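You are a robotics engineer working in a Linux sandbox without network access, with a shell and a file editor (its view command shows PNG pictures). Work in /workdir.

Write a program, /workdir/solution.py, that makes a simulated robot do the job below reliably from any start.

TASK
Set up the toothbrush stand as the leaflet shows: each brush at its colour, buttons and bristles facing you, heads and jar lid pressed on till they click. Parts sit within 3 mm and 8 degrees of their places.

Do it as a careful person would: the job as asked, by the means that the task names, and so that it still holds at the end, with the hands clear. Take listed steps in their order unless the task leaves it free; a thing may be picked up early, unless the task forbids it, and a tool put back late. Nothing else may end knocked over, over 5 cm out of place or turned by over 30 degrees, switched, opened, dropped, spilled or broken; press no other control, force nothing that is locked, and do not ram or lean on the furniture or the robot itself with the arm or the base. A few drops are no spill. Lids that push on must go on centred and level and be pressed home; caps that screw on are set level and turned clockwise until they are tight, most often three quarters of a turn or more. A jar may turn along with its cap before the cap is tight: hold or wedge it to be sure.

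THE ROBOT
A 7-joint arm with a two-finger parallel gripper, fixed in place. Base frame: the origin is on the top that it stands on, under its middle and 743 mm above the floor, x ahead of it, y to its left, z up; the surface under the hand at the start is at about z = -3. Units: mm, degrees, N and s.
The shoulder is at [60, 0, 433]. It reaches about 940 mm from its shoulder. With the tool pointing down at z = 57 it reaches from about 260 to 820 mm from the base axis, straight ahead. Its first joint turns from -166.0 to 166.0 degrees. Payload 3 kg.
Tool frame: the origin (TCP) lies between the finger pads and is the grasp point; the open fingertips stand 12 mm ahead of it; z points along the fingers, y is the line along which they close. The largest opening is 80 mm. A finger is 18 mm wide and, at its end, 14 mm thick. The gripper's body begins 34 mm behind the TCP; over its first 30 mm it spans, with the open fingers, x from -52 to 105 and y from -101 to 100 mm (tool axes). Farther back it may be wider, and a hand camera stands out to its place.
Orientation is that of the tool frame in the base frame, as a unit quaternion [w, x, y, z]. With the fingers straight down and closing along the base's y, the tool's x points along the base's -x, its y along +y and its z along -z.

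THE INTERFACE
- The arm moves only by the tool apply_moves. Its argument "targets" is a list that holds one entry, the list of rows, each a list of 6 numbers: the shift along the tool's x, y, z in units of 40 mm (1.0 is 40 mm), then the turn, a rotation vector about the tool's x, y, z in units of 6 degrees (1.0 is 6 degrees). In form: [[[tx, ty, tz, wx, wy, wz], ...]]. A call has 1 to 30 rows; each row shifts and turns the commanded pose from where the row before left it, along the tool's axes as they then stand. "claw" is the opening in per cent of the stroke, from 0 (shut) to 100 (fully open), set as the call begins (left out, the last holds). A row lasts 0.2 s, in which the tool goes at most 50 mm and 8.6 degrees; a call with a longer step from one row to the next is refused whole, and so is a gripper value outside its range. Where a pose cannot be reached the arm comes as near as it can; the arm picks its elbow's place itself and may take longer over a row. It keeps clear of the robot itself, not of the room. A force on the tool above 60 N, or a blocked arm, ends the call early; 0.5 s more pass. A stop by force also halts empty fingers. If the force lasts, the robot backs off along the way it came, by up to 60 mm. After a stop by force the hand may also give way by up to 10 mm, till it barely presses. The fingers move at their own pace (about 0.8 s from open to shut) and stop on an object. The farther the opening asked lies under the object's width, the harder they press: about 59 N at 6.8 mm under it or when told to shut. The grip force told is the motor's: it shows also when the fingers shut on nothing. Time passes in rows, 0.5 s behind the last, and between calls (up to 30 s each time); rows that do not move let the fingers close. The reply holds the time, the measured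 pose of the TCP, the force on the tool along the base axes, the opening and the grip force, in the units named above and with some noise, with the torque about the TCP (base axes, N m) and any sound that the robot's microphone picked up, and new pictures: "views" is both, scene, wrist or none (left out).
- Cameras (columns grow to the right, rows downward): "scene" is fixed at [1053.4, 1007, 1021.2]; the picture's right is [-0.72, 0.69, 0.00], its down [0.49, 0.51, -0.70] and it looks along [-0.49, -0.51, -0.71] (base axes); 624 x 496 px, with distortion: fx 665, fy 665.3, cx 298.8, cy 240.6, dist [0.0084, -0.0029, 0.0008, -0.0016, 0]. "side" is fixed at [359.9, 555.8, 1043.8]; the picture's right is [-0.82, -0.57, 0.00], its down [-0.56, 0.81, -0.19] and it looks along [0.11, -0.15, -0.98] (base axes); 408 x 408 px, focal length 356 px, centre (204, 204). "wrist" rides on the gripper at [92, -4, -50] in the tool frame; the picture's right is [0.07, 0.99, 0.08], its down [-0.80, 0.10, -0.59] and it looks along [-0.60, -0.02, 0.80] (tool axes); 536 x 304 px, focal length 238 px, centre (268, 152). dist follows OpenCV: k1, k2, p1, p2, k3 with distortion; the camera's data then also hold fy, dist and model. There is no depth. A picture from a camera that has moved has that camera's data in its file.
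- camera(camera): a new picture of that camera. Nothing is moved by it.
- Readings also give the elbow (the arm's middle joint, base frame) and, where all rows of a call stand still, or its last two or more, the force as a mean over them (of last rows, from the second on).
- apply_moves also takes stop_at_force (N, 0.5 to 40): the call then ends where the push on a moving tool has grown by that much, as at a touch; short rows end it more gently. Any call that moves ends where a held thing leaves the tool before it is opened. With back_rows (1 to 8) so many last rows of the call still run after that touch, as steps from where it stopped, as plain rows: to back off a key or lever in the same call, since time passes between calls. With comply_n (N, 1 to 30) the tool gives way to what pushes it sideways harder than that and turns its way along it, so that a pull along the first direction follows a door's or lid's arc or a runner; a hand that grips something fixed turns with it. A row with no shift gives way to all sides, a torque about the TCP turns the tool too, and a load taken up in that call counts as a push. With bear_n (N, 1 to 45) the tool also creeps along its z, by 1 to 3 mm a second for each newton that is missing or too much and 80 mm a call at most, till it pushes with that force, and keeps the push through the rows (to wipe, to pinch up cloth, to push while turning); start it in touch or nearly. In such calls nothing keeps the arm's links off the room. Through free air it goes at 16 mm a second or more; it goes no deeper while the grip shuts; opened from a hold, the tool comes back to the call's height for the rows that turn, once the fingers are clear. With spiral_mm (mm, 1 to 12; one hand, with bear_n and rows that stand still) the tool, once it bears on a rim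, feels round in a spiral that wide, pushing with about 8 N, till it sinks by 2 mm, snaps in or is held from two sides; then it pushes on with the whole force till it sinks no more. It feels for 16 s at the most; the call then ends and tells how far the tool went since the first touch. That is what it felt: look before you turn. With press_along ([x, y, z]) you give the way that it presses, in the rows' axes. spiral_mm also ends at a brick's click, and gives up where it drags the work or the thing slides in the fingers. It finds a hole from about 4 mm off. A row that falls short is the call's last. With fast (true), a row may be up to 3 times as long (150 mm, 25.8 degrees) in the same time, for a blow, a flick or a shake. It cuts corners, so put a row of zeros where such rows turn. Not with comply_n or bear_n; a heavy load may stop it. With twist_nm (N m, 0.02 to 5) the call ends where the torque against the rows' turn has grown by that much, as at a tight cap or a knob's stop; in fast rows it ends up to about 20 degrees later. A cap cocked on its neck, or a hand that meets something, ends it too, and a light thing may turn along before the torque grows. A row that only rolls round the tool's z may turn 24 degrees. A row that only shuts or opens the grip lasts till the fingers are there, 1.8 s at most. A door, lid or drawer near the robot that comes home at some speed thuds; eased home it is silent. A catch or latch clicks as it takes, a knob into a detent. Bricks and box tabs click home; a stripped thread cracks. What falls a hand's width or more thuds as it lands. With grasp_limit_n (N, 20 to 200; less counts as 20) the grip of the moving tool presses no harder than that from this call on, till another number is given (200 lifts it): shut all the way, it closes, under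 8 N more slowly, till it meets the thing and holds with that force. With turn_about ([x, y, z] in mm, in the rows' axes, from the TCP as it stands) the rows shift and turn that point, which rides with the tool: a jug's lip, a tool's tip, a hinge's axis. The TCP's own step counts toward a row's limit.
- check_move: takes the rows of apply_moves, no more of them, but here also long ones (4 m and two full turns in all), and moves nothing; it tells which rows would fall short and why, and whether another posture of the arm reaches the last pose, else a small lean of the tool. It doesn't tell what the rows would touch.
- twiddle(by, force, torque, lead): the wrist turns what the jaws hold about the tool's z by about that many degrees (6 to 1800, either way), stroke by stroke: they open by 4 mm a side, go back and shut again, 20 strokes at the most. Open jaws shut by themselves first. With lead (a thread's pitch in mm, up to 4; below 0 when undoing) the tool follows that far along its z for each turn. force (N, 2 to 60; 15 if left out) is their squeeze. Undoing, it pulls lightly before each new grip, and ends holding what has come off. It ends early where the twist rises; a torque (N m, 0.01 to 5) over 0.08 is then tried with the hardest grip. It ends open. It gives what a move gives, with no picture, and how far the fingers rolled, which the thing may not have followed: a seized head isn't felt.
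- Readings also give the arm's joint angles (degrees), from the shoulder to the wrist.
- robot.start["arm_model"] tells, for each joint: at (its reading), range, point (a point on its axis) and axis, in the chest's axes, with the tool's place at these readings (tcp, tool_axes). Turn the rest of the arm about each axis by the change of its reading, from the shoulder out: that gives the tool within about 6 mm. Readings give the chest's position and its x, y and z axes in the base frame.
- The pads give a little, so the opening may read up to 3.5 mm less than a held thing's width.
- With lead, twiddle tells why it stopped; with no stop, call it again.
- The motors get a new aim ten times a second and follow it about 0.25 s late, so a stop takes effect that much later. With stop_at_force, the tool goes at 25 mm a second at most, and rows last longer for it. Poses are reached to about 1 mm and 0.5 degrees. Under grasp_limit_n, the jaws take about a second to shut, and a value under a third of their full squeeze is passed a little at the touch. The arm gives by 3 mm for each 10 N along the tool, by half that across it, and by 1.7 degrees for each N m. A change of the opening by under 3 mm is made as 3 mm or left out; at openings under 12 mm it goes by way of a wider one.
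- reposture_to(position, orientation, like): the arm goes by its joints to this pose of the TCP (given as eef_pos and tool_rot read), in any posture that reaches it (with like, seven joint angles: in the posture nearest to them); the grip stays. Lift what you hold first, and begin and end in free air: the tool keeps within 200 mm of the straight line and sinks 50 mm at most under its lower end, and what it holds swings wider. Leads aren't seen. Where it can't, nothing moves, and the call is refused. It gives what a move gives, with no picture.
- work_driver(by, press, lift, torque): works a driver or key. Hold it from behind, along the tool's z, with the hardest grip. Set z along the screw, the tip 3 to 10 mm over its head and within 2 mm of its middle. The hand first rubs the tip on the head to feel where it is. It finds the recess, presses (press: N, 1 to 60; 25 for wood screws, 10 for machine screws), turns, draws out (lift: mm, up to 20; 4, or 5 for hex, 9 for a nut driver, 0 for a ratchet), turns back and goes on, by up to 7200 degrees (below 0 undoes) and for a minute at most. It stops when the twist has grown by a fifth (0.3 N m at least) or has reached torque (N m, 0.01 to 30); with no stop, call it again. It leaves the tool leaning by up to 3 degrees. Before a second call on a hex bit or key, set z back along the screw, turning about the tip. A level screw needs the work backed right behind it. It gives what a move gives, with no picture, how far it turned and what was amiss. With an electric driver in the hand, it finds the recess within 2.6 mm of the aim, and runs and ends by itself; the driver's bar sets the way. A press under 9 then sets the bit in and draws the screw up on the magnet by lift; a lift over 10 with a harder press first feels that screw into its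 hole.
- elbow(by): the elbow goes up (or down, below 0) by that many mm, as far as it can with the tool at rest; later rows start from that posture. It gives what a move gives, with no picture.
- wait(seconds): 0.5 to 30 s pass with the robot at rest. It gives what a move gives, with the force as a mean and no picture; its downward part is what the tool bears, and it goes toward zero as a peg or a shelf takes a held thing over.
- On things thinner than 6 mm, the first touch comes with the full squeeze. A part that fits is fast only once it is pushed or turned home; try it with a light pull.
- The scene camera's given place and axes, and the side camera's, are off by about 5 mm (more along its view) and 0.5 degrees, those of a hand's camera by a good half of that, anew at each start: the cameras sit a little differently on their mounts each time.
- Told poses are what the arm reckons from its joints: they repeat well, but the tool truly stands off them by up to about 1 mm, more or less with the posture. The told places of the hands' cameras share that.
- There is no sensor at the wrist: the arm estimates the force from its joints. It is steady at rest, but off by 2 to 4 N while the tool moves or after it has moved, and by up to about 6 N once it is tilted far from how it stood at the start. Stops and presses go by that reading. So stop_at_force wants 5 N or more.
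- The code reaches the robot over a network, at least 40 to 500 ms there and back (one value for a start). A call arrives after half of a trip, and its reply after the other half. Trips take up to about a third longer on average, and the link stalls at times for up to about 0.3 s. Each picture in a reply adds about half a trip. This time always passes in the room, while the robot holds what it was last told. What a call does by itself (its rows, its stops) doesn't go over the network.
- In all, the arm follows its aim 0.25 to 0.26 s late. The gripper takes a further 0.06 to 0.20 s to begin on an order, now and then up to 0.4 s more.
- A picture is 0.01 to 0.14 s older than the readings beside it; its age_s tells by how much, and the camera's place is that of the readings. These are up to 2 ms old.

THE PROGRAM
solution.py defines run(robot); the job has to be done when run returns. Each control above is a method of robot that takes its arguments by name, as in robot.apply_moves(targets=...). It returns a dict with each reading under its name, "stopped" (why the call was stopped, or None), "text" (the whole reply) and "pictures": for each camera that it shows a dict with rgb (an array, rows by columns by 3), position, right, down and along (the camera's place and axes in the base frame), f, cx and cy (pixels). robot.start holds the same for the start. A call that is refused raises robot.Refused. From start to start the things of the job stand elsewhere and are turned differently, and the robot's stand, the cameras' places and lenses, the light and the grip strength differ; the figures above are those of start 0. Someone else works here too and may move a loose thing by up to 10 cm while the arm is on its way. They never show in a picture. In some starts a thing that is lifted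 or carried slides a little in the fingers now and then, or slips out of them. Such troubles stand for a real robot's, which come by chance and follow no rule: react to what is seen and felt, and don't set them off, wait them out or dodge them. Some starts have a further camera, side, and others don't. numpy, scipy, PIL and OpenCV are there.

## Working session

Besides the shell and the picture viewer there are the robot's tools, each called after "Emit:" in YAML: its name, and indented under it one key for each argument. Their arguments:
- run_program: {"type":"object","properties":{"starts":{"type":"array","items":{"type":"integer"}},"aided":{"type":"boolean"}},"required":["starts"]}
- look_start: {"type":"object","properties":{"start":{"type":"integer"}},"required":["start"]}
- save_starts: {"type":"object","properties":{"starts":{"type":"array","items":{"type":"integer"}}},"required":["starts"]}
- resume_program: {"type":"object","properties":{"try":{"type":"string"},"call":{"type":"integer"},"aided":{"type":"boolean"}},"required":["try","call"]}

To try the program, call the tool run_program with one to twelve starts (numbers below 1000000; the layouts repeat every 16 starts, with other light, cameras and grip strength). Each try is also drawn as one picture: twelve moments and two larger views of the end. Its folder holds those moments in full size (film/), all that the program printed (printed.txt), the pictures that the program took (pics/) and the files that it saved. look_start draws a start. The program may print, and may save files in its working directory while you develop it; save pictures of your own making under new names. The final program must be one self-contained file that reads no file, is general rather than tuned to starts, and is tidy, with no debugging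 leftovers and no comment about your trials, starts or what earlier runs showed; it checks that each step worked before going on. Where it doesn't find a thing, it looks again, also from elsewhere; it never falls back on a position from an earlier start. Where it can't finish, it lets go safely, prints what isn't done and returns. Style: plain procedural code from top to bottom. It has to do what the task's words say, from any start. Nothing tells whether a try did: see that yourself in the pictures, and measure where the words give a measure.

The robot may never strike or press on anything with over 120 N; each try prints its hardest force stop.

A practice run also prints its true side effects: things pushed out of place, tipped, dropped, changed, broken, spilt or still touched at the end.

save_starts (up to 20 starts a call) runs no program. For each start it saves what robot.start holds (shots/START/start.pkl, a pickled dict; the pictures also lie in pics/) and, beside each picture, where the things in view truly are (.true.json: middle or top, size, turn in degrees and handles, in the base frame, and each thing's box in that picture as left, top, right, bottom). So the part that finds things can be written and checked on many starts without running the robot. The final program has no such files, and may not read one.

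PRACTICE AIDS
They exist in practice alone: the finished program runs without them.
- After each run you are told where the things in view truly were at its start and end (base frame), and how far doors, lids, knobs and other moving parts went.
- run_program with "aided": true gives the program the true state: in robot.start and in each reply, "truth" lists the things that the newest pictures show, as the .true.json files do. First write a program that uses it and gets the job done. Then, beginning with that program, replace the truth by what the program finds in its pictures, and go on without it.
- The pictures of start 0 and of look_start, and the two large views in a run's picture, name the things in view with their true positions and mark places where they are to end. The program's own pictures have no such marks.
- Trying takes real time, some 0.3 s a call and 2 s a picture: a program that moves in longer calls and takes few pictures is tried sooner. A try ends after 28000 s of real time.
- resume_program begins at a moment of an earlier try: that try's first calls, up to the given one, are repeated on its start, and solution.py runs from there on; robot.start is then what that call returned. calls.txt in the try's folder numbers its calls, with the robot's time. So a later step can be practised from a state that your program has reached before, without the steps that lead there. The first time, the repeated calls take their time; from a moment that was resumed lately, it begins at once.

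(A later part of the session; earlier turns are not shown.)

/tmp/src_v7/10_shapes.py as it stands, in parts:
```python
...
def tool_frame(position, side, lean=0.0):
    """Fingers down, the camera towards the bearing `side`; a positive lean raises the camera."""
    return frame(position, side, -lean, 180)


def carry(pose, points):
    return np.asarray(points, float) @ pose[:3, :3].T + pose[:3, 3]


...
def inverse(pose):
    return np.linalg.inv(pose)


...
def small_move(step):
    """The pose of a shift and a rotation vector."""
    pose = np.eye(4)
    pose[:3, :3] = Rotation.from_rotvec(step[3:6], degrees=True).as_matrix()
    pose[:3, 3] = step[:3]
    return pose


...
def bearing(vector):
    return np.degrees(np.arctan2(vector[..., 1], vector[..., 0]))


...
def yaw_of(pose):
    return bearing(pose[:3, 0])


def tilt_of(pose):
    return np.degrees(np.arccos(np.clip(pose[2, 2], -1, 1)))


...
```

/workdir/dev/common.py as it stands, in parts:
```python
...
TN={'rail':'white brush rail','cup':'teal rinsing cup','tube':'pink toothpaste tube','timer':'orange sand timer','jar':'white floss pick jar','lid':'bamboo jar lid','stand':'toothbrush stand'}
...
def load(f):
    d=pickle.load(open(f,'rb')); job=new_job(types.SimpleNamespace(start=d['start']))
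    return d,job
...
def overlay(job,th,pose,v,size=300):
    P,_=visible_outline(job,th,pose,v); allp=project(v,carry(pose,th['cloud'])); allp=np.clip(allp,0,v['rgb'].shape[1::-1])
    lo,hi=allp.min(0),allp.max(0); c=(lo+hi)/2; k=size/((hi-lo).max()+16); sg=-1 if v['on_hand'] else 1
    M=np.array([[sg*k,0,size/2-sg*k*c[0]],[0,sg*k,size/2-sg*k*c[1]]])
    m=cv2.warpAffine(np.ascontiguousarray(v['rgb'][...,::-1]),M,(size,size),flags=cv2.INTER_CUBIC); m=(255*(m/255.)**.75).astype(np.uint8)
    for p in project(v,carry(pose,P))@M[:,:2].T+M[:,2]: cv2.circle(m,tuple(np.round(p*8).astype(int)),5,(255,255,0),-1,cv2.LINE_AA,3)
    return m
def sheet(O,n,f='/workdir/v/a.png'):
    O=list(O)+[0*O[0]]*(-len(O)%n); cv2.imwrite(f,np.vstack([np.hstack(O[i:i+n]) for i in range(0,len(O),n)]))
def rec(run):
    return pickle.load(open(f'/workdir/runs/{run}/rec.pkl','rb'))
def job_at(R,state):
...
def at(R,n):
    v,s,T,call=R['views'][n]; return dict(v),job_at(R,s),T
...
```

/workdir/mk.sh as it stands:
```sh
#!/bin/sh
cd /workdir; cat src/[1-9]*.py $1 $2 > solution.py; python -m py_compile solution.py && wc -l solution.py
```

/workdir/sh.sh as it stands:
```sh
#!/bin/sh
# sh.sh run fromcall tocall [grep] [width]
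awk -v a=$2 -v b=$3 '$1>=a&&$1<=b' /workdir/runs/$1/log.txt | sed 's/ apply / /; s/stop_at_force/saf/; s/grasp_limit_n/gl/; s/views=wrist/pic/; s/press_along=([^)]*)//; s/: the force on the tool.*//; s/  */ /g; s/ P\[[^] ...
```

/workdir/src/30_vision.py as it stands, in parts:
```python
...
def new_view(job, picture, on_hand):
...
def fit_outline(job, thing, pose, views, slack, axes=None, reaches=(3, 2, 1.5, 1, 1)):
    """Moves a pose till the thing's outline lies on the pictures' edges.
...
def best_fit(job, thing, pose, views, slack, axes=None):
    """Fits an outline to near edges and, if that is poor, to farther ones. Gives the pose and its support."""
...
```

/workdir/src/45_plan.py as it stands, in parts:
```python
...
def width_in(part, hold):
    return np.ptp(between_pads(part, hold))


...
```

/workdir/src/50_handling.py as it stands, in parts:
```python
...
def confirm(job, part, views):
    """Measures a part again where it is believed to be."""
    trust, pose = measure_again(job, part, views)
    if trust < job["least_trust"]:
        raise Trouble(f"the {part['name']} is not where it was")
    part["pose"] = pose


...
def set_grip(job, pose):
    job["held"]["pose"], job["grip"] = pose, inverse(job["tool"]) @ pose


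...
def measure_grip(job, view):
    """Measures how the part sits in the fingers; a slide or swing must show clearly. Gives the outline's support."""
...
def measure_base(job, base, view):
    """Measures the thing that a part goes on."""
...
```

View /workdir/v/a.png

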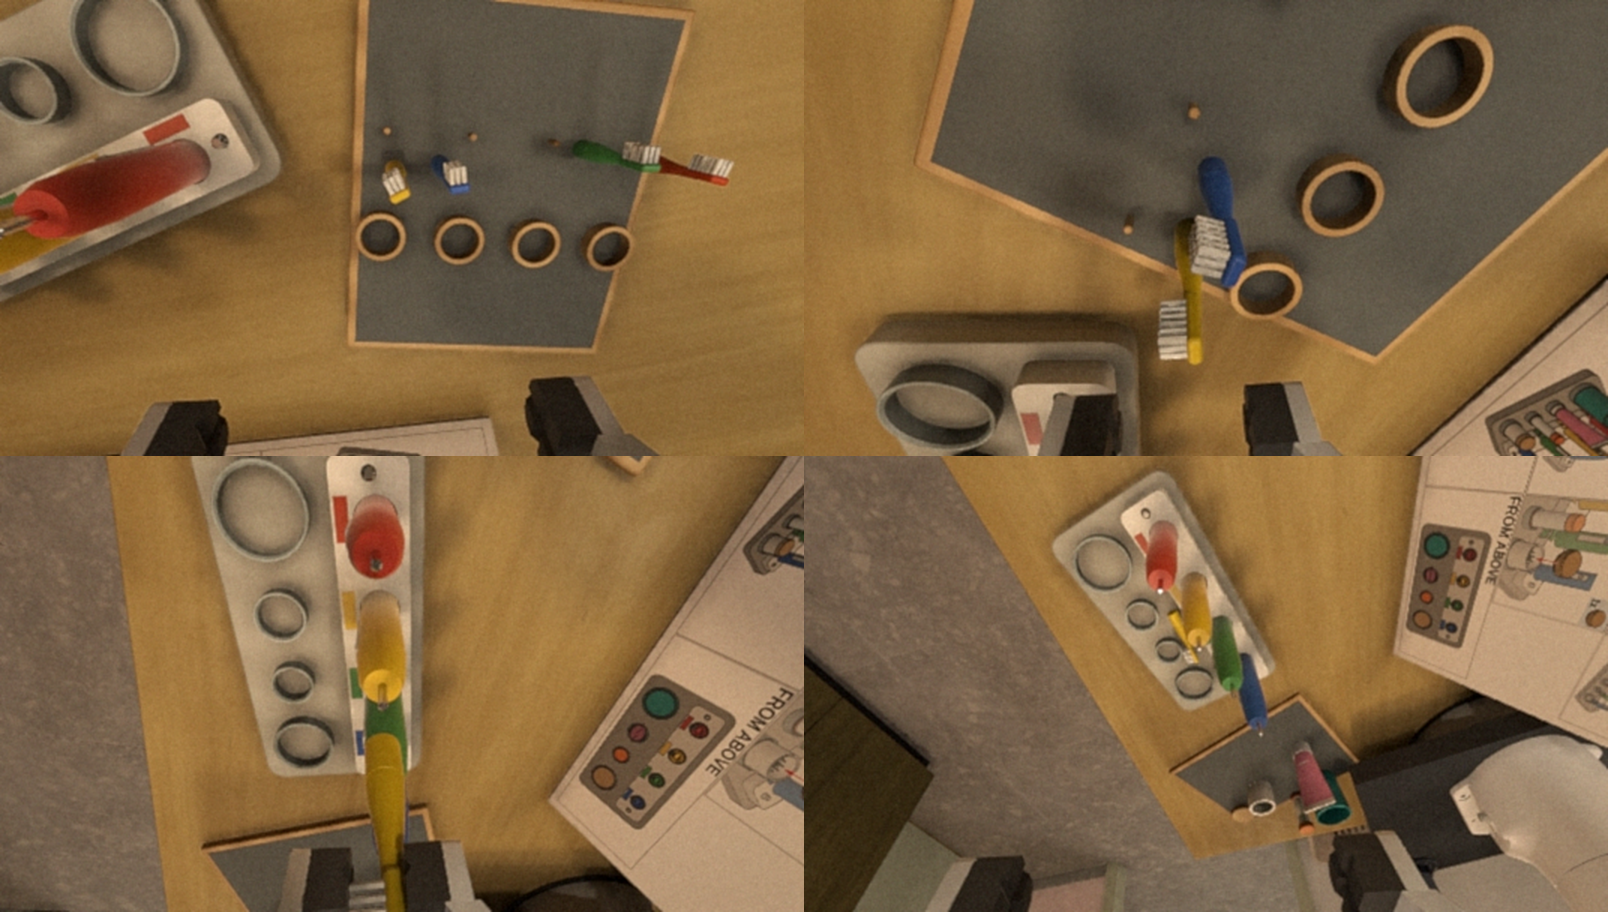

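Emit:
run_program:
  starts: [102]
  aided: true

```text
start 102: the program ran to its end; ended at 845 s after 365 calls; force stops 0; side effects: none; picture: runs/033_start102/film.png
truly, at the start (base frame, mm): toothbrush stand middle [443.0, 336.0, 14.0], turned -175.0 degrees; white brush rail middle [177.0, 350.0, 13.0], turned 104.0 degrees; red toothbrush handle middle [630.0, 213.0, 75.0], turned -143.0 degrees; red toothbrush head middle [821.0, 209.0, 42.0], turned 148.0 degrees; yellow toothbrush handle middle [735.0, 170.0, 75.0], turned -22.0 degrees; yellow toothbrush head middle [654.0, 257.0, 42.0], turned -170.0 degrees; green toothbrush handle middle [788.0, 148.0, 75.0], turned -180.0 degrees; green toothbrush head middle [784.0, 228.0, 42.0], turned 162.0 degrees; blue toothbrush handle middle [683.0, 192.0, 75.0], turned 48.0 degrees; blue toothbrush head middle [686.0, 250.0, 42.0], turned 171.0 degrees; teal rinsing cup middle [47.0, 261.0, 42.0], turned -77.0 degrees; pink toothpaste tube middle [143.0, 271.0, 60.0], turned 96.0 degrees; orange sand timer middle [21.0, 311.0, 41.0], turned -47.0 degrees; white floss pick jar middle [76.0, 365.0, 26.0], turned 146.0 degrees; bamboo jar lid middle [32.0, 413.0, 13.0], turned -4.0 degrees; rinsing things board middle [114.0, 335.0, 0.0], turned -165.0 degrees
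truly, at the end (base frame, mm): toothbrush stand middle [443.0, 336.0, 14.0], turned -175.0 degrees; white brush rail middle [446.0, 299.0, 20.0], turned -175.0 degrees; red toothbrush handle middle [535.0, 303.0, 83.0], turned -178.0 degrees; red toothbrush head middle [535.0, 305.0, 173.0], turned -175.0 degrees; yellow toothbrush handle middle [476.0, 299.0, 83.0], turned -174.0 degrees; yellow toothbrush head middle [476.0, 302.0, 173.0], turned -175.0 degrees; green toothbrush handle middle [417.0, 294.0, 83.0], turned -177.0 degrees; green toothbrush head middle [416.0, 297.0, 173.0], turned -176.0 degrees; blue toothbrush handle middle [357.0, 289.0, 83.0], turned -176.0 degrees; blue toothbrush head middle [357.0, 291.0, 173.0], turned -175.0 degrees; teal rinsing cup middle [535.0, 377.0, 50.0], turned -112.0 degrees; pink toothpaste tube middle [466.0, 371.0, 68.0], turned -175.0 degrees; orange sand timer middle [408.0, 366.0, 48.0], turned 55.0 degrees; white floss pick jar middle [348.0, 361.0, 33.0], turned -129.0 degrees; bamboo jar lid middle [348.0, 361.0, 56.0], turned 151.0 degrees; rinsing things board middle [114.0, 335.0, 0.0], turned -165.0 degrees
Setback: the blue handle slipped out of the fingers
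The stand is set up.
WORST xy,z,yaw,tilt [1.6 0.7 3.  0. ]
calls 365 pics 81 cpu 146
```

```bash
cd /workdir && sed -n 178,222p runs/032_start102/calls.txt | awk '{printf "%s:%s ", $1,$2}'; echo; cat runs/032_start102/pics/190_wrist.json | tr -d ' \n'; echo; grep -n "yellow head" runs/033_start102/log.txt | cut -c1-200 | tail -12
```

```text
178:453.2 179:455.0 180:456.8 181:458.6 182:460.8 183:462.5 184:468.1 185:469.9 186:471.1 187:472.1 188:474.6 189:475.4 190:479.1 191:479.9 192:486.5 193:487.3 194:515.5 195:516.3 196:544.6 197:545.5 198:547.7 199:548.5 200:549.6 201:552.8 202:554.4 203:555.2 204:556.8 205:562.5 206:563.2 207:564.8 208:567.2 209:568.2 210:571.3 211:572.9 212:574.9 213:576.1 214:579.8 215:580.5 216:584.3 217:585.1 218:591.7 219:592.5 220:610.2 221:611.1 222:642.4 
{"position":[565.8,308.5,284.7],"right":[0.061,-0.9964,0.0586],"down":[-0.8655,-0.0235,0.5005],"along":[-0.4973,-0.0812,-0.8638],"f":254.8,"cx":268.0,"cy":152.0,"age_s":0.046}
477: 207 next_part  -> yellow head
478: 207 size_up yellow head P[654.7 254.4 4.3 y-169.0 t0.3]
481: 209   fit yellow head (v49) P[654.7 254.4 4.3 y-169.0 t0.3] -> P[654.6 254.1 4.3 y-170.4 t0.3] 0.88 TRUE[654 257 5 y-170 t0]
483: 209 plan yellow head P[654.6 254.1 4.3 y-170.4 t0.3] -> (fit yellow head T[-0.0 -3.9 58.3 s180.0 l0.0] P[476.2 297.9 135.1 y-175.3 t0.0]) P[654.6 254.1 4.3 y-170.4 t0.3] TRUE[654 257 5 y-170 t0]
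484: 209 pick_up yellow head T[-0.0 -3.9 58.3 s180.0 l0.0] v49 P[654.6 254.1 4.3 y-170.4 t0.3]
487: 211   fit yellow head (v50) P[654.6 254.1 4.3 y-170.4 t0.3] -> P[654.6 254.1 4.3 y-170.5 t0.3] 0.83 TRUE[654 257 5 y-170 t0]
488: 211   fit yellow head (v49 v50) P[654.6 254.1 4.3 y-170.5 t0.3] -> P[654.7 253.7 4.3 y-170.9 t0.4] 0.88 TRUE[654 257 5 y-170 t0]
495: 216 put_in yellow head P[0.0 0.0 0.0 y0.0 t0.0] P[654.0 253.9 33.9 y-170.9 t0.4]
499: 218     fit yellow head (v51) P[476.3 296.9 176.5 y-175.1 t0.1] -> P[476.5 297.9 176.4 y-175.5 t1.0] 0.82 TRUE[476 300 177 y-175 t2]
514: 227 check_fit yellow head P[475.8 298.6 135.2 y-175.3 t0.0]
516: 228   fit yellow head (v52) P[475.8 298.6 135.2 y-175.3 t0.0] -> P[476.2 298.8 135.2 y-176.0 t0.0] 0.80 TRUE[476 301 136 y-175 t0]
803: 363   again yellow head (v78 v79 v80) -> (0.80 P[475.9 298.9 135.3 y-173.4 t0.2]) TRUE[476 302 136 y-175 t0]
```

```bash
cd /workdir && cat > dev/t_plain.py <<'EOF'
exec(open('/workdir/dev/common.py').read())
import json
from PIL import Image
def pv(job,run,n,gap):
    p=json.load(open(f'/workdir/runs/{run}/pics/{n:03d}_wrist.json')); p['rgb']=np.array(Image.open(f'/workdir/runs/{run}/pics/{n:03d}_wrist.png').convert('RGB'))
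    job['gap']=gap; v=new_view(job,p,True); job['tool']=v['told']@inverse(job['mount']); v=new_view(job,p,True); v['n']=n; return v
def P(a): return 'P[%.1f %.1f %.1f y%.1f t%.1f]'%(*a[:3,3],yaw_of(a),tilt_of(a))
if __name__=='__main__':
    R=rec('033_start102'); v,job,T=at(R,49); part=job['things']['yellow head']
    a=pv(job,'032_start102',178,80); confirm(job,part,[a]); print(P(part['pose']))
    b=pv(job,'032_start102',182,33); confirm(job,part,[b]); confirm(job,part,[a,b]); print(P(part['pose']), P(job['tool']))
    O=[overlay(job,part,part['pose'],a,380),overlay(job,part,part['pose'],b,380)]
    v51,j51,_=at(R,51)
    c=pv(job,'032_start102',190,j51['gap']); print('tool',P(job['tool']),P(j51['tool']),j51['gap'])
    job['held']=part; job['grip']=j51['grip']; part['pose']=job['tool']@job['grip']; part['taken_from']=j51['held']['taken_from']
    print(P(part['pose'])); O.append(overlay(job,part,part['pose'],c,380))
    print(measure_grip(job,c),P(part['pose'])); O.append(overlay(job,part,part['pose'],c,380))
    h=job['things']['yellow handle']; print(P(h['pose'])); measure_base(job,h,c); print(P(h['pose'])); O.append(overlay(job,h,h['pose'],c,380))
    measure_grip(j51,v51); O.append(overlay(j51,j51['held'],j51['held']['pose'],v51,380))
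    h=j51['things']['yellow handle']; measure_base(j51,h,v51); print(P(h['pose']));O.append(overlay(j51,h,h['pose'],v51,380))
    sheet(O,4)
EOF
python dev/t_plain.py; ./sh.sh 033_start102 211 228
```

```text
P[654.7 254.4 4.3 y-168.9 t0.3]
P[654.7 254.1 4.0 y-171.7 t0.2] P[654.5 258.0 107.8 y9.1 t179.2]
tool P[476.6 302.2 236.9 y4.6 t179.7] P[476.5 301.1 236.1 y4.9 t179.9] 13.3
P[476.2 298.1 177.3 y-175.5 t0.3]
0.8304688860388363 P[475.6 299.9 177.2 y-175.4 t1.6]
P[476.0 297.9 11.8 y-173.3 t0.1]
P[476.6 299.6 11.8 y-173.3 t0.1]
P[475.6 298.6 11.8 y-173.3 t0.1]
 211 . n1 pic p[654.2 257.3 108.7] F[-0.2 0.2 0.1] gap33.7 g0 q[ 10 47 14 101 -18 34 -155] =v50
 211 fit yellow head (v50) P[654.6 254.1 4.3 y-170.4 t0.3] -> P[654.6 254.1 4.3 y-170.5 t0.3] 0.83 TRUE[654 257 5 y-170 t0]
 211 fit yellow head (v49 v50) P[654.6 254.1 4.3 y-170.5 t0.3] -> P[654.7 253.7 4.3 y-170.9 t0.4] 0.88 TRUE[654 257 5 y-170 t0]
 212 . n2 p[653.9 259. 95.4] F[ 0.2 -0.3 0.1] gap33.7 g0 
 213 . n10 saf=7 p[654.7 257.9 63.8] F[0.5 0.6 0.8] gap33.7 g0 
 214 . n3 claw=0.00 gl=200 p[654.9 257.9 63.9] F[ 0.4 -0.8 2.2] gap13.3 g68 
 215 . n1 p[654.9 257.9 63.9] F[ 0.5 -0.9 2.2] gap13.3 g68 
 216 . n5 p[654.3 258.1 93.5] F[ 0. 0.9 -0.2] gap13.3 g68 
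 216 /pick_up -> None TRUE[653 257 34 y-171 t1]
 216 put_in yellow head P[0.0 0.0 0.0 y0.0 t0.0] P[654.0 253.9 33.9 y-170.9 t0.4]
 217 . n15 p[476.6 301.3 236.2] F[0.6 0.8 0.1] gap13.3 g68 
 218 . n1 pic p[476.5 301.1 236.1] F[0.9 0.6 0.2] gap13.3 g68 q[ 12 14 23 135 -10 33 -142] =v51
 218 measure_grip v51
 218 fit yellow head (v51) P[476.3 296.9 176.5 y-175.1 t0.1] -> P[476.5 297.9 176.4 y-175.5 t1.0] 0.82 TRUE[476 300 177 y-175 t2]
 218 /measure_grip -> 0.82
 218 fit yellow handle (v51) P[476.0 297.9 11.8 y-173.3 t0.1] -> P[475.6 298.6 11.8 y-173.3 t0.1] 0.73 TRUE[476 299 12 y-174 t0]
 218 lower P[475.8 298.6 135.2 y-175.3 t0.0] 17.18
 219 . n2 p[475.9 302.7 235.9] F[ 0.7 0.6 -0.7] gap13.3 g68 
 220 . n8 saf=6 p[475.7 302.9 215.3] F[0. 0.5 1.4] gap13.3 g68 
 221 . n25 saf=6 p[476.6 303.3 207.8] F[0.1 0.4 2.7] gap13.3 g68 stopped in row 10
 221 /lower -> 13.02
 222 . n6 bear_n=14 p[477.4 303.3 200.2] F[ 0.7 -1.3 11.4] gap13.3 g68 
 223 . n6 bear_n=22 p[478.4 304.4 198.5] F[-1.3 -1.4 21.8] gap13.3 g68 
 224 . n6 bear_n=30 p[478.5 304.9 194.7] F[-2.2 -1.4 30.4] gap13.3 g68 heard: snap
 225 . n6 bear_n=3 p[476.4 303. 194.6] F[1.5 0.2 1.1] gap13.3 g68 
 226 . n3 claw=42.05 p[476.4 303. 194.6] F[1. 0.3 0.6] gap33.3 g0 
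 227 . n5 p[475.6 303.2 239.4] F[ 1.3 1.2 -0.7] gap33.3 g0 
 227 /put_in -> None TRUE[476 301 136 y-175 t0]
 227 check_fit yellow head P[475.8 298.6 135.2 y-175.3 t0.0]
 228 . n1 pic p[475.6 303.3 239.1] F[ 1.2 1.2 -0.5] gap33.3 g0 q[ 12 14 24 134 -12 34 -141] =v52
 228 fit yellow head (v52) P[475.8 298.6 135.2 y-175.3 t0.0] -> P[476.2 298.8 135.2 y-176.0 t0.0] 0.80 TRUE[476 301 136 y-175 t0]
 228 /check_fit -> None TRUE[476 301 136 y-175 t0]
 228 next_part -> red head
 228 size_up red head P[820.4 206.1 4.1 y147.3 t0.6]
```

View /workdir/v/a.png

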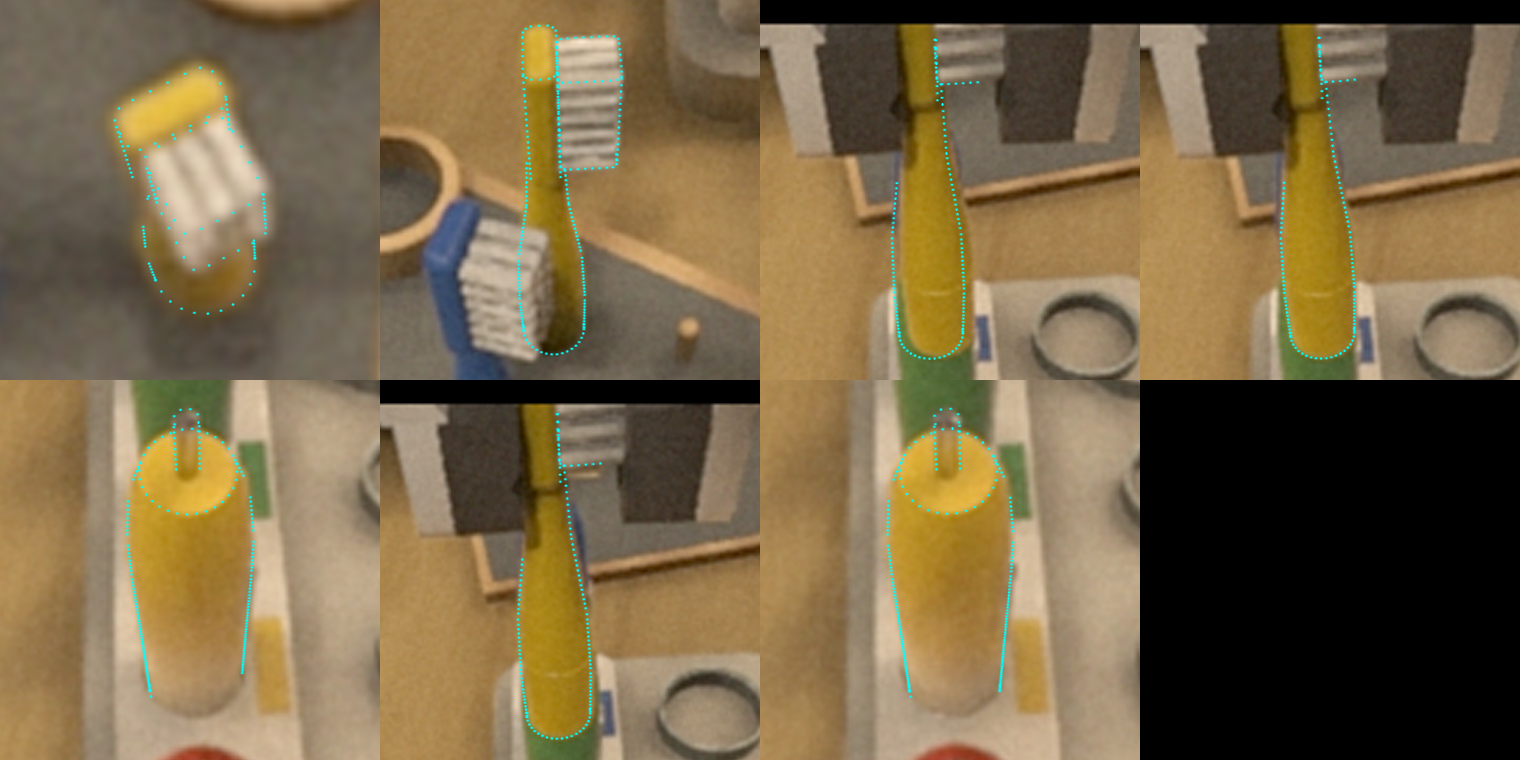

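```bash
cd /workdir && ls runs/032_start102/pics | tail -2; wc -l runs/032_start102/calls.txt; awk '{printf "%s:%.1f%s ", $1,$2-p,($4=="apply_moves"?"":$4); p=$2}' runs/032_start102/calls.txt | cut -c1-2200; echo; awk '{printf "%s:%.1f%s ", $1,$2-p,($4=="apply_moves"?"":$4); p=$2}' runs/033_start102/calls.txt | cut -c1300-2000; ls runs/033_start102/pics | tail -1; ls runs/032_start102/film
```

```text
472_wrist.json
472_wrist.png
424 runs/032_start102/calls.txt
1:3.7 2:0.8 3:3.5 4:0.8 5:3.5 6:0.8 7:3.0 8:0.8 9:2.8 10:0.8 11:3.1 12:33.9 13:0.8 14:3.2 15:0.8 16:1.2elbow 17:3.6 18:0.8 19:1.3elbow 20:2.8 21:0.8 22:3.9 23:0.8 24:3.8 25:0.8 26:3.1 27:0.8 28:1.5elbow 29:3.4 30:0.8 31:31.2elbow 32:5.3 33:0.8 34:5.7 35:0.8 36:1.2 37:1.6 38:1.4 39:0.8 40:1.6 41:5.1 42:0.8 43:2.2 44:2.4 45:1.0 46:4.6 47:1.4 48:1.5 49:0.8 50:12.1 51:1.0 52:0.8 53:1.7elbow 54:6.7 55:1.2 56:0.8 57:1.2 58:3.4 59:1.6 60:0.8 61:1.6 62:1.0elbow 63:2.5 64:0.8 65:1.5 66:2.4 67:1.0 68:1.0 69:3.8 70:1.6 71:2.0 72:3.4 73:0.7 74:3.5elbow 75:2.9 76:0.8 77:4.8 78:0.8 79:3.0 80:0.8 81:2.4 82:0.8 83:1.1 84:3.4 85:1.6 86:0.8 87:1.7 88:1.3elbow 89:7.0 90:2.2 91:0.8 92:1.6 93:2.4 94:1.0 95:1.0 96:3.7 97:1.4 98:2.0 99:1.8elbow 100:2.2 101:0.8 102:5.3 103:0.8 104:3.4 105:0.8 106:1.2 107:3.4 108:1.6 109:0.8 110:1.6 111:6.7 112:0.8 113:1.7 114:2.4 115:1.0 116:1.0 117:3.7 118:1.6 119:2.0 120:1.4elbow 121:6.7 122:1.4 123:0.7 124:7.0 125:3.1 126:0.8 127:1.8elbow 128:3.9 129:0.9 130:1.2 131:3.2 132:1.6 133:0.8 134:1.7 135:4.3 136:0.8 137:1.6 138:2.4 139:1.0 140:1.0 141:3.8 142:1.6 143:1.9 144:6.6 145:0.7 146:5.6elbow 147:6.7 148:4.0 149:0.7 150:6.9 151:2.0 152:0.8 153:1.1 154:2.6 155:1.6 156:0.8 157:1.6 158:1.6elbow 159:3.8 160:0.8 161:2.0 162:2.4 163:1.0 164:5.6 165:1.8 166:1.8 167:1.8 168:1.8 169:1.8 170:2.0 171:1.8 172:1.4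 173:2.0 174:1.2 175:1.8 176:3.0 177:1.8 178:1.8 179:1.8 180:1.8 181:1.8 182:2.2 183:1.7 184:5.6 185:1.8 186:1.2 187:1.0 188:2.5 189:0.8 190:3.7 191:0.8 192:6.6 193:0.8 194:28.2 195:0.8 196:28.3 197:0.9 198:2.2 199:0.8 200:1.1 201:3.2 202:1.6 203:0.8 204:1.6 205:5.7 206:0.7 207:1.6 208:2.4 209:1.0 210:3.1 211:1.6 212:2.0 213:1.2elbow 214:3.7 215:0.7 216:3.8 217:0.8 218:6.6 219:0.8 220:17.7 221:0.9 222:31.3 223:1.2 224:3.0 225:0.8 226:3.8 227:0.8 228:6.5 229:0.8 230:7.7 231:0.8 232:2.8 233:0.7 234:1.2 235:3.2 236:1.6 237:0.8 238:1.6 239:5.5 240:0.8 241:1.7 242:2.4 243:1.0 244:1.0 245:3.7 246:1.3 247:2.0 248:2.1 249:0.8 250:3.9 251:0.8 252:31.2 253:1.2 254:2.9 255:0.8 256:3.8 257:0.8 258:6.6 259:0.8 260:11.9 261:3.8 262:0.8 263:1.6elbow 264:2.9 265:0.8 266:1.1 267:2.6 268:1.4 269:0.8 270:1.6 271:4.7 272:0.8 273:1.5 274:2.4 275:1.0 276:1.0 277:2.3 278:1.8 

170:1.6 171:0.8 172:1.6 173:4.7 174:0.8 175:1.5 176:2.1 177:1.0 178:1.0 179:2.5 180:1.8 181:1.8 182:1.8 183:1.4 184:1.7 185:0.7 186:5.5 187:0.8 188:5.3 189:0.8 190:1.1 191:2.6 192:1.4 193:0.8 194:1.6 195:1.3elbow 196:4.6 197:0.8 198:1.6 199:2.4 200:2.2 201:1.8 202:1.8 203:1.8 204:1.8 205:1.4 206:1.6 207:0.8 208:4.4 209:0.8 210:2.2 211:0.8 212:1.2 213:2.5 214:1.6 215:0.8 216:1.6 217:4.0 218:0.7 219:1.6 220:2.2 221:2.7 222:1.8 223:1.8 224:1.8 225:1.8 226:1.3 227:1.6 228:0.8 229:3.9 230:0.8 231:4.4 232:0.8 233:1.1 234:2.6 235:1.6 236:0.8 237:1.6 238:4.1 239:0.8 240:1.3 241:2.4 242:1.0 243:2.6 244:1.8 245:1.8 246:1.8 247:1.5 248:1.7 249:0.7 250:9.4 251:0.8 252:1.8elbow 253:3.9 254:0.8 255:1.5 256
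406_wrist.png
00_0s.png
01_64s.png
02_87s.png
03_174s.png
04_220s.png
05_305s.png
06_381s.png
07_545s.png
08_677s.png
09_987s.png
10_1187s.png
11_1389s.png
```

```bash
cd /workdir && cat > dev/peek.py <<'EOF'
def run(robot):
    print(robot.start["text"][:600])
    r=robot.apply_moves(targets=[[[0]*6]],views="both")
    for t in r.get("truth") or []:
        if "yellow" in t["name"]: print({k:t[k] for k in ("name","centre","yaw","tilt","foot_top_z") if k in t})
EOF
cp dev/peek.py solution.py
```

```text
(no output)
```

Emit:
resume_program:
  try: "032_start102"
  call: 164
  aided: true

```text
start 102: the program ran to its end; ended at 428 s after 1 calls; force stops 0; side effects: brushes head yellow is still touched; picture: runs/034_start102/film.png
truly, at the start (base frame, mm): toothbrush stand middle [443.0, 336.0, 14.0], turned -175.0 degrees; white brush rail middle [177.0, 350.0, 13.0], turned 104.0 degrees; red toothbrush handle middle [630.0, 213.0, 75.0], turned -143.0 degrees; red toothbrush head middle [821.0, 209.0, 42.0], turned 148.0 degrees; yellow toothbrush handle middle [735.0, 170.0, 75.0], turned -22.0 degrees; yellow toothbrush head middle [654.0, 257.0, 42.0], turned -170.0 degrees; green toothbrush handle middle [788.0, 148.0, 75.0], turned -180.0 degrees; green toothbrush head middle [784.0, 228.0, 42.0], turned 162.0 degrees; blue toothbrush handle middle [683.0, 192.0, 75.0], turned 48.0 degrees; blue toothbrush head middle [686.0, 250.0, 42.0], turned 171.0 degrees; teal rinsing cup middle [47.0, 261.0, 42.0], turned -77.0 degrees; pink toothpaste tube middle [143.0, 271.0, 60.0], turned 96.0 degrees; orange sand timer middle [21.0, 311.0, 41.0], turned -47.0 degrees; white floss pick jar middle [76.0, 365.0, 26.0], turned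 146.0 degrees; bamboo jar lid middle [32.0, 413.0, 13.0], turned -4.0 degrees; rinsing things board middle [114.0, 335.0, 0.0], turned -165.0 degrees
truly, at the end (base frame, mm): toothbrush stand middle [443.0, 336.0, 14.0], turned -175.0 degrees; white brush rail middle [447.0, 300.0, 20.0], turned -175.0 degrees; red toothbrush handle middle [535.0, 305.0, 83.0], turned -178.0 degrees; red toothbrush head middle [821.0, 209.0, 42.0], turned 148.0 degrees; yellow toothbrush handle middle [477.0, 300.0, 83.0], turned -174.0 degrees; yellow toothbrush head middle [471.0, 302.0, 162.0], turned -177.0 degrees; green toothbrush handle middle [418.0, 294.0, 83.0], turned -176.0 degrees; green toothbrush head middle [784.0, 228.0, 42.0], turned 162.0 degrees; blue toothbrush handle middle [358.0, 289.0, 83.0], turned -176.0 degrees; blue toothbrush head middle [686.0, 250.0, 42.0], turned 171.0 degrees; teal rinsing cup middle [47.0, 261.0, 42.0], turned -77.0 degrees; pink toothpaste tube middle [143.0, 271.0, 60.0], turned 96.0 degrees; orange sand timer middle [21.0, 311.0, 41.0], turned -47.0 degrees; white floss pick jar middle [76.0, 365.0, 26.0], turned 146.0 degrees; bamboo jar lid middle [32.0, 413.0, 13.0], turned -4.0 degrees; toothbrush board middle [720.0, 208.0, 6.0], turned 157.0 degrees
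clock: 427.4
eef_pos: [478.4, 303.6, 180.5]
tool_rot: [0.013, 0.983, 0.027, -0.183]
ft_force: [1.2, 0.2, 0.4]
torque: [-0.27, 0.14, 0.09]
finger_gap: 13.3
grip_force: 68.3
joint angles: [21.1, 27.8, 12.4, 119.0, 4.7, 52.8, -153.6]
elbow: [257.9, 94.9, 675.1]
joints allow a turn about the tool's z of: [310.0, -90.0]
chest position: [-0.0, -0.1, 433.0]
chest axes: [[1.0, 0.0, 0.0], [0.0, 1.0, 0.0], [0.0, 0.0, 1.0]]
{'name': 'yellow toothbrush handle', 'centre': [477.0, 300.0, 83.0], 'yaw': -174.0, 'tilt': 0, 'foot_top_z': [12.0, 154.0]}
{'name': 'yellow toothbrush head', 'centre': [471.0, 302.0, 162.0], 'yaw': -177.0, 'tilt': 21, 'foot_top_z': [124.0, 199.0]}
```

```bash
cd /workdir && ./mk.sh && cat dev/t_held.py | cut -c1-260; ls runs/*/rec.pkl | wc -l; ls -d runs/*/rec.pkl | cut -d/ -f2 | cut -d_ -f1 | uniq -c | tr '\n' ' '
```

```text
2074 solution.py
exec(open('/workdir/dev/common.py').read())
kinds=sys.argv[1].split(','); lim=float(sys.argv[2]) if len(sys.argv)>2 else 2
n=0; tt=0; S=[]
for name,R in pickle.load(open('/tmp/held.pkl','rb')):
    for v,s,T,c in R['views']:
        if s['held'].split()[-1] not in kinds: continue
        try: job=job_at(R,s)
        except Exception as e: print(name,e); break
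        p=job['held']; t=T[TN[p['name']]]; v=dict(v)
        if 'taken_from' not in p: continue
        if 'squash' not in s: job['squash']=max(1-(job['gap']+1.2)/max(width_in(p,inverse(job['grip'])),1),0) if p['kind']=='tube' else 0
        cen=lambda:carry(p['pose'],p['middle']+(0,-2.2*(p['kind']=='head'),0)); before=cen()-t['centre']; tb=tilt_of(p['pose'])
        t0=time.time(); sup=measure_grip(job,v); dt=time.time()-t0; tt+=dt; n+=1; S.append(sup)
        e=cen()-t['centre']
        if np.abs(e).max()>lim or np.abs(before).max()>lim or abs(tilt_of(p['pose'])-t.get('tilt',0))>1.6: print(name,'v%d'%v['n'],p['name'],'before',before.round(1),'after',e.round(1),'tilt %.1f->%.1f true %d sup %.2f %.1fs'%(tb,tilt_of(p['pose']),t.get('tilt
print(n,'mean time',tt/n,'support pct',np.percentile(S,(2,10,50)))
66
      2 007       1 008       2 009       1 010       1 011       4 012       2 014       6 015       6 016       5 017       4 018      11 019       1 020       8 021       6 030       5 031       1 033 
```

```bash
cd /workdir && cat > /tmp/t1.py <<'EOF'
__name__='x'
exec(open('/workdir/dev/t_plain.py').read())
R=rec('033_start102'); v51,job,_=at(R,51); part=job['held']; g0=job['grip'].copy(); ce=job['camera_error'].copy()
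rng=np.random.default_rng(1)
for k in range(12):
    job['camera_error']=ce@small_move(rng.normal(size=6)*(.3,.3,.3,.05,.05,.05))
    c=pv(job,'032_start102',190,13.3)
    job['grip']=small_move(rng.normal(size=6)*(.4,.1,.4,.3,.3,.8))@g0; part['pose']=job['tool']@job['grip']
    p0=part['pose']; axes = tool_frame(job["tool"][:3, 3], bearing(job["tool"][:3, 1]) + 90); level=np.array([1,.5,.05,.5,.5,2])
    a=fit_outline(job,part,p0,[c],level,axes); b=best_fit(job,part,p0,[c],level,axes)
    print('%.2f %.2f'%(a[1],b[1]),'%.2f'%measure_grip(job,c),P(part['pose']))
EOF
python /tmp/t1.py
```

```text
0.81 0.81 0.97 P[475.9 299.9 178.1 y-175.5 t1.8]
0.37 0.87 0.64 P[499.7 301.4 188.0 y-173.8 t23.6]
0.47 0.90 0.90 P[476.4 300.8 177.3 y-175.5 t1.8]
0.41 0.88 0.88 P[476.2 300.2 177.2 y-175.1 t1.7]
0.80 0.80 0.97 P[476.1 299.8 178.4 y-175.2 t1.9]
0.88 0.88 0.88 P[475.9 299.9 177.8 y-175.2 t1.7]
0.37 0.83 0.83 P[475.3 300.1 176.9 y-175.1 t1.7]
0.81 0.81 0.96 P[476.5 299.8 178.5 y-175.1 t1.9]
0.37 0.80 0.71 P[499.6 301.3 189.9 y-172.2 t23.5]
0.81 0.81 0.81 P[475.9 299.4 177.5 y-176.0 t1.5]
0.78 0.78 0.78 P[476.3 299.1 177.5 y-175.6 t1.4]
0.90 0.90 0.90 P[475.7 300.1 177.6 y-175.2 t1.7]
```

```bash
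cd /workdir && cat > /tmp/mkheld.py <<'EOF'
exec(open('/workdir/dev/common.py').read())
out=[]
for f in sorted(glob.glob('/workdir/runs/*/rec.pkl')):
    name=f.split('/')[-2]
    if int(name[:3])<15: continue
    R=rec(name); V=[x for x in R['views'] if x[1]['held'] and x[0]['on_hand'] and TN[x[1]['held']] in x[2] and 'taken_from' in x[1]['things'][x[1]['held']]]
    for x in V: x[1].pop('inland',None)
    if V: out.append((name,dict(start=R['start'],views=V)))
pickle.dump(out,open('/tmp/held.pkl','wb')); print(sum(len(r['views']) for n,r in out))
EOF
python /tmp/mkheld.py
cat > dev/t_held2.py <<'EOF'
# usage: half tag  -> stress test with perturbed priors
exec(open('/workdir/dev/common.py').read())
half=int(sys.argv[1]); out=[]
if len(sys.argv)>3: exec(open(sys.argv[3]).read())
for i,(name,R) in enumerate(pickle.load(open('/tmp/held.pkl','rb'))):
    if i%2!=half: continue
    for v,s,T,c in R['views']:
        try: job=job_at(R,s)
        except Exception as e: break
        p=job['held']; t=T[TN[p['name']]]; v=dict(v); g0=job['grip']; rng=np.random.default_rng(c)
        if 'squash' not in s: job['squash']=max(1-(job['gap']+1.2)/max(width_in(p,inverse(job['grip'])),1),0) if p['kind']=='tube' else 0
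        cen=lambda:carry(p['pose'],p['middle']+(0,-2.2*(p['kind']=='head'),0))
        for k in range(2):
            set_grip(job,job['tool']@small_move(k*rng.normal(size=6)*(.5,.3,.4,.7,.3,1))@g0)
            before=cen()-t['centre']; tb=tilt_of(p['pose']); sup=measure_grip(job,v)
            out.append((name,v['n'],p['name'],k,before,cen()-t['centre'],tb,tilt_of(p['pose']),t.get('tilt',0),sup))
pickle.dump(out,open('/tmp/h_%s_%d.pkl'%(sys.argv[2],half),'wb'))
EOF
cat > dev/t_held3.py <<'EOF'
import pickle,sys,numpy as np
for tag in sys.argv[1:]:
    O=sum((pickle.load(open(f'/tmp/h_{tag}_{h}.pkl','rb')) for h in (0,1)),[])
    bad=[o for o in O if np.abs(o[5]).max()>3 or abs(o[7]-o[8])>3]
    print(tag,len(O),'bad',len(bad),'rms',np.sqrt(np.mean([np.minimum(o[5]**2,9) for o in O],0)).round(2))
    if tag==sys.argv[-1]:
        for o in bad: print(' ',*o[:4],o[4].round(),o[5].round(),'t %.0f->%.0f true %.0f s%.2f'%o[6:])
EOF
time (python dev/t_held2.py 0 old & python dev/t_held2.py 1 old; wait); python dev/t_held3.py old
```

```text
782
old 1564 bad 41 rms [0.68 0.72 1.1 ]
  015_start5 41 red handle 1 [-1. -2. -0.] [10. -8. 13.] t 1->3 true 2 s0.72
  015_start5 58 yellow head 1 [-1. -1. -1.] [14. -8.  5.] t 2->54 true 2 s0.83
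  016_start32 89 yellow head 0 [-3.  0. -7.] [-3.  0. -7.] t 1->1 true 6 s0.31
  016_start32 89 yellow head 1 [-4.  0. -7.] [-4.  0. -7.] t 2->2 true 6 s0.53
  017_start38 46 yellow handle 0 [-0. -1. -5.] [ 0. -1. -5.] t 0->0 true 0 s0.79
  017_start38 46 yellow handle 1 [-0. -1. -6.] [-0. -1. -6.] t 1->1 true 0 s0.79
  017_start38 58 yellow head 1 [ 0. -2.  0.] [-17.  -4.   8.] t 1->55 true 2 s0.85
  018_start51 41 red head 1 [-0.  1. 22.] [-1.  1. -3.] t 1->1 true 1 s0.91
  019_start52 37 blue head 0 [  0.  -1. -13.] [  0.  -1. -13.] t 0->0 true 0 s0.40
  019_start52 37 blue head 1 [ -1.  -0. -13.] [ -1.  -0. -13.] t 1->1 true 0 s0.42
  019_start55 37 blue head 1 [-2. -1. -0.] [-1. -0. -4.] t 0->1 true 2 s0.72
  019_start58 49 green head 0 [ 1. -1. -1.] [ 1. -1. -4.] t 0->0 true 0 s0.79
  019_start60 24 green handle 1 [-0. -1. -3.] [-0. -1. -3.] t 1->1 true 0 s0.59
  019_start60 38 blue head 1 [-0. -0. -3.] [ 0. -1. -3.] t 1->2 true 2 s0.83
  020_start35 26 yellow handle 1 [-1. -1. -1.] [  3.  -8. -14.] t 2->1 true 0 s0.65
  033_start102 20 red handle 1 [ 0. -2. -2.] [  6.  -3. -11.] t 2->3 true 0 s0.67
  033_start102 39 blue handle 1 [ 1. -1. -1.] [-6. -4. -6.] t 1->2 true 0 s0.85
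  015_start2 81 blue head 0 [-0. -0. -1.] [-0. -0. -1.] t 90->90 true 98 s0.18
  015_start2 81 blue head 1 [-1. -1. -1.] [-1. -1. -1.] t 90->90 true 98 s0.23
  016_start33 69 tube 0 [ 1. 16. -3.] [ 1. 16. -3.] t 0->0 true 25 s0.42
  016_start33 69 tube 1 [ 2. 16. -3.] [ 2. 16. -3.] t 1->1 true 25 s0.43
  016_start36 53 blue head 0 [-1. -1. -9.] [-1. -1. -9.] t 0->0 true 0 s0.38
  016_start36 53 blue head 1 [-1. -1. -9.] [-1. -1. -9.] t 1->1 true 0 s0.36
  016_start36 88 timer 1 [-0. -1. -3.] [-0. -1. -3.] t 0->0 true 1 s0.51
  018_start48 37 blue handle 1 [ 0. -1.  0.] [-3. -7. 14.] t 2->16 true 1 s0.77
  018_start48 41 green head 1 [-0. -1. -2.] [-8. -4. -1.] t 1->16 true 2 s0.73
  019_start61 60 cup 0 [ 1. -0. -0.] [ 1. -0.  3.] t 0->4 true 0 s0.79
  019_start61 102 jar 1 [-0.  2. 21.] [-0.  2. 21.] t 1->1 true 1 s0.43
  019_start61 103 jar 0 [ 0.  0. 22.] [ 0.  0. 22.] t 1->1 true 1 s0.46
  019_start61 103 jar 1 [-0.  1. 22.] [-0.  1. 22.] t 1->1 true 1 s0.49
  021_start61 68 yellow head 1 [ 0.  1. -1.] [ 1. -0. -3.] t 91->86 true 91 s0.69
  021_start61 104 yellow head 1 [-1.  0. -1.] [-5.  8. 10.] t 1->28 true 2 s0.64
  021_start66 44 yellow head 1 [ 0. -1. -1.] [ 5. -7.  3.] t 1->11 true 2 s0.66
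  021_start71 51 blue head 1 [-1. -2. -1.] [-5.  7. 12.] t 1->29 true 3 s0.66
  030_start77 37 yellow head 0 [ 2.  0. -4.] [ 3.  0. -4.] t 0->0 true 0 s0.90
  030_start77 37 yellow head 1 [ 1.  0. -4.] [ 3.  0. -4.] t 0->0 true 0 s0.90
  030_start77 47 green head 0 [ 0.  1. -4.] [ 1.  1. -4.] t 0->0 true 1 s0.96
  030_start77 47 green head 1 [ 1.  1. -4.] [ 1.  1. -4.] t 1->0 true 1 s0.96
  030_start77 52 blue head 0 [ 1.  0. -4.] [ 1.  1. -4.] t 0->0 true 1 s0.93
  030_start77 52 blue head 1 [ 0.  1. -3.] [ 1.  1. -3.] t 1->0 true 1 s0.92
  030_start77 65 jar 1 [ 1.  1. -3.] [-0.  1. -3.] t 1->1 true 1 s0.74
real	7m3.399s
user	13m44.273s
sys	0m6.750s
```

```bash
cd /workdir && python - <<'EOF'
import pickle,numpy as np
O=sum((pickle.load(open(f'/tmp/h_old_{h}.pkl','rb')) for h in (0,1)),[])
for o in O:
    if o[3]==0 and (np.abs(o[4]).max()>4.5 or abs(o[6]-o[8])>3.5): print(*o[:3],o[4].round(),o[5].round(),'t %.0f->%.0f true %.0f s%.2f'%o[6:])
EOF
cat > /tmp/t2.py <<'EOF'
exec(open('/workdir/dev/common.py').read())
O=[]
for run,n in (('019_start52',37),('016_start36',53),('019_start61',103),('016_start32',89),('017_start38',46),('030_start77',37),('016_start33',69),('019_start58',49)):
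    R=rec(run); v,job,T=at(R,n); job.setdefault('squash',0); O.append(overlay(job,job['held'],job['held']['pose'],v,330))
sheet(O,4)
EOF
python /tmp/t2.py
```

```text
016_start32 89 yellow head [-3.  0. -7.] [-3.  0. -7.] t 1->1 true 6 s0.31
017_start38 46 yellow handle [-0. -1. -5.] [ 0. -1. -5.] t 0->0 true 0 s0.79
018_start51 41 red head [-0.  1. 22.] [-0.  1. -3.] t 0->1 true 1 s0.91
019_start52 16 rail [ 0. -0.  5.] [-0.  0.  0.] t 0->5 true 5 s0.85
019_start52 37 blue head [  0.  -1. -13.] [  0.  -1. -13.] t 0->0 true 0 s0.40
021_start69 30 green handle [ 0. -0. 18.] [-0. -0. -0.] t 0->1 true 0 s0.86
021_start74 71 tube [ -3.  -4. -14.] [ 0. -0.  1.] t 0->3 true 1 s0.63
021_start74 100 tube [ 5. 12. -2.] [ 0.  0. -0.] t 0->15 true 14 s0.82
033_start102 72 timer [ 0. -0. 20.] [ 0. -1. -0.] t 0->0 true 0 s0.72
015_start2 81 blue head [-0. -0. -1.] [-0. -0. -1.] t 90->90 true 98 s0.18
016_start33 16 rail [-2. -0.  5.] [-0.  0. -2.] t 0->0 true 0 s0.90
016_start33 69 tube [ 1. 16. -3.] [ 1. 16. -3.] t 0->0 true 25 s0.42
016_start36 53 blue head [-1. -1. -9.] [-1. -1. -9.] t 0->0 true 0 s0.38
019_start61 102 jar [-1.  1. 21.] [-0. -0.  0.] t 0->1 true 1 s0.68
019_start61 103 jar [ 0.  0. 22.] [ 0.  0. 22.] t 1->1 true 1 s0.46
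019_start63 16 rail [ 1. -0. 12.] [-0. -0. -0.] t 0->7 true 6 s0.88
021_start61 16 rail [-1.  1.  3.] [-0.  1.  0.] t 0->4 true 4 s0.92
021_start61 17 rail [-0. -0. -6.] [ 1. -0.  0.] t 0->2 true 2 s0.90
021_start64 82 jar [ 1. -1.  5.] [ 1. -1. -0.] t 0->0 true 0 s0.74
021_start71 59 green head [ -0. -14.  -1.] [ 1.  1. -2.] t 1->16 true 15 s0.89
```

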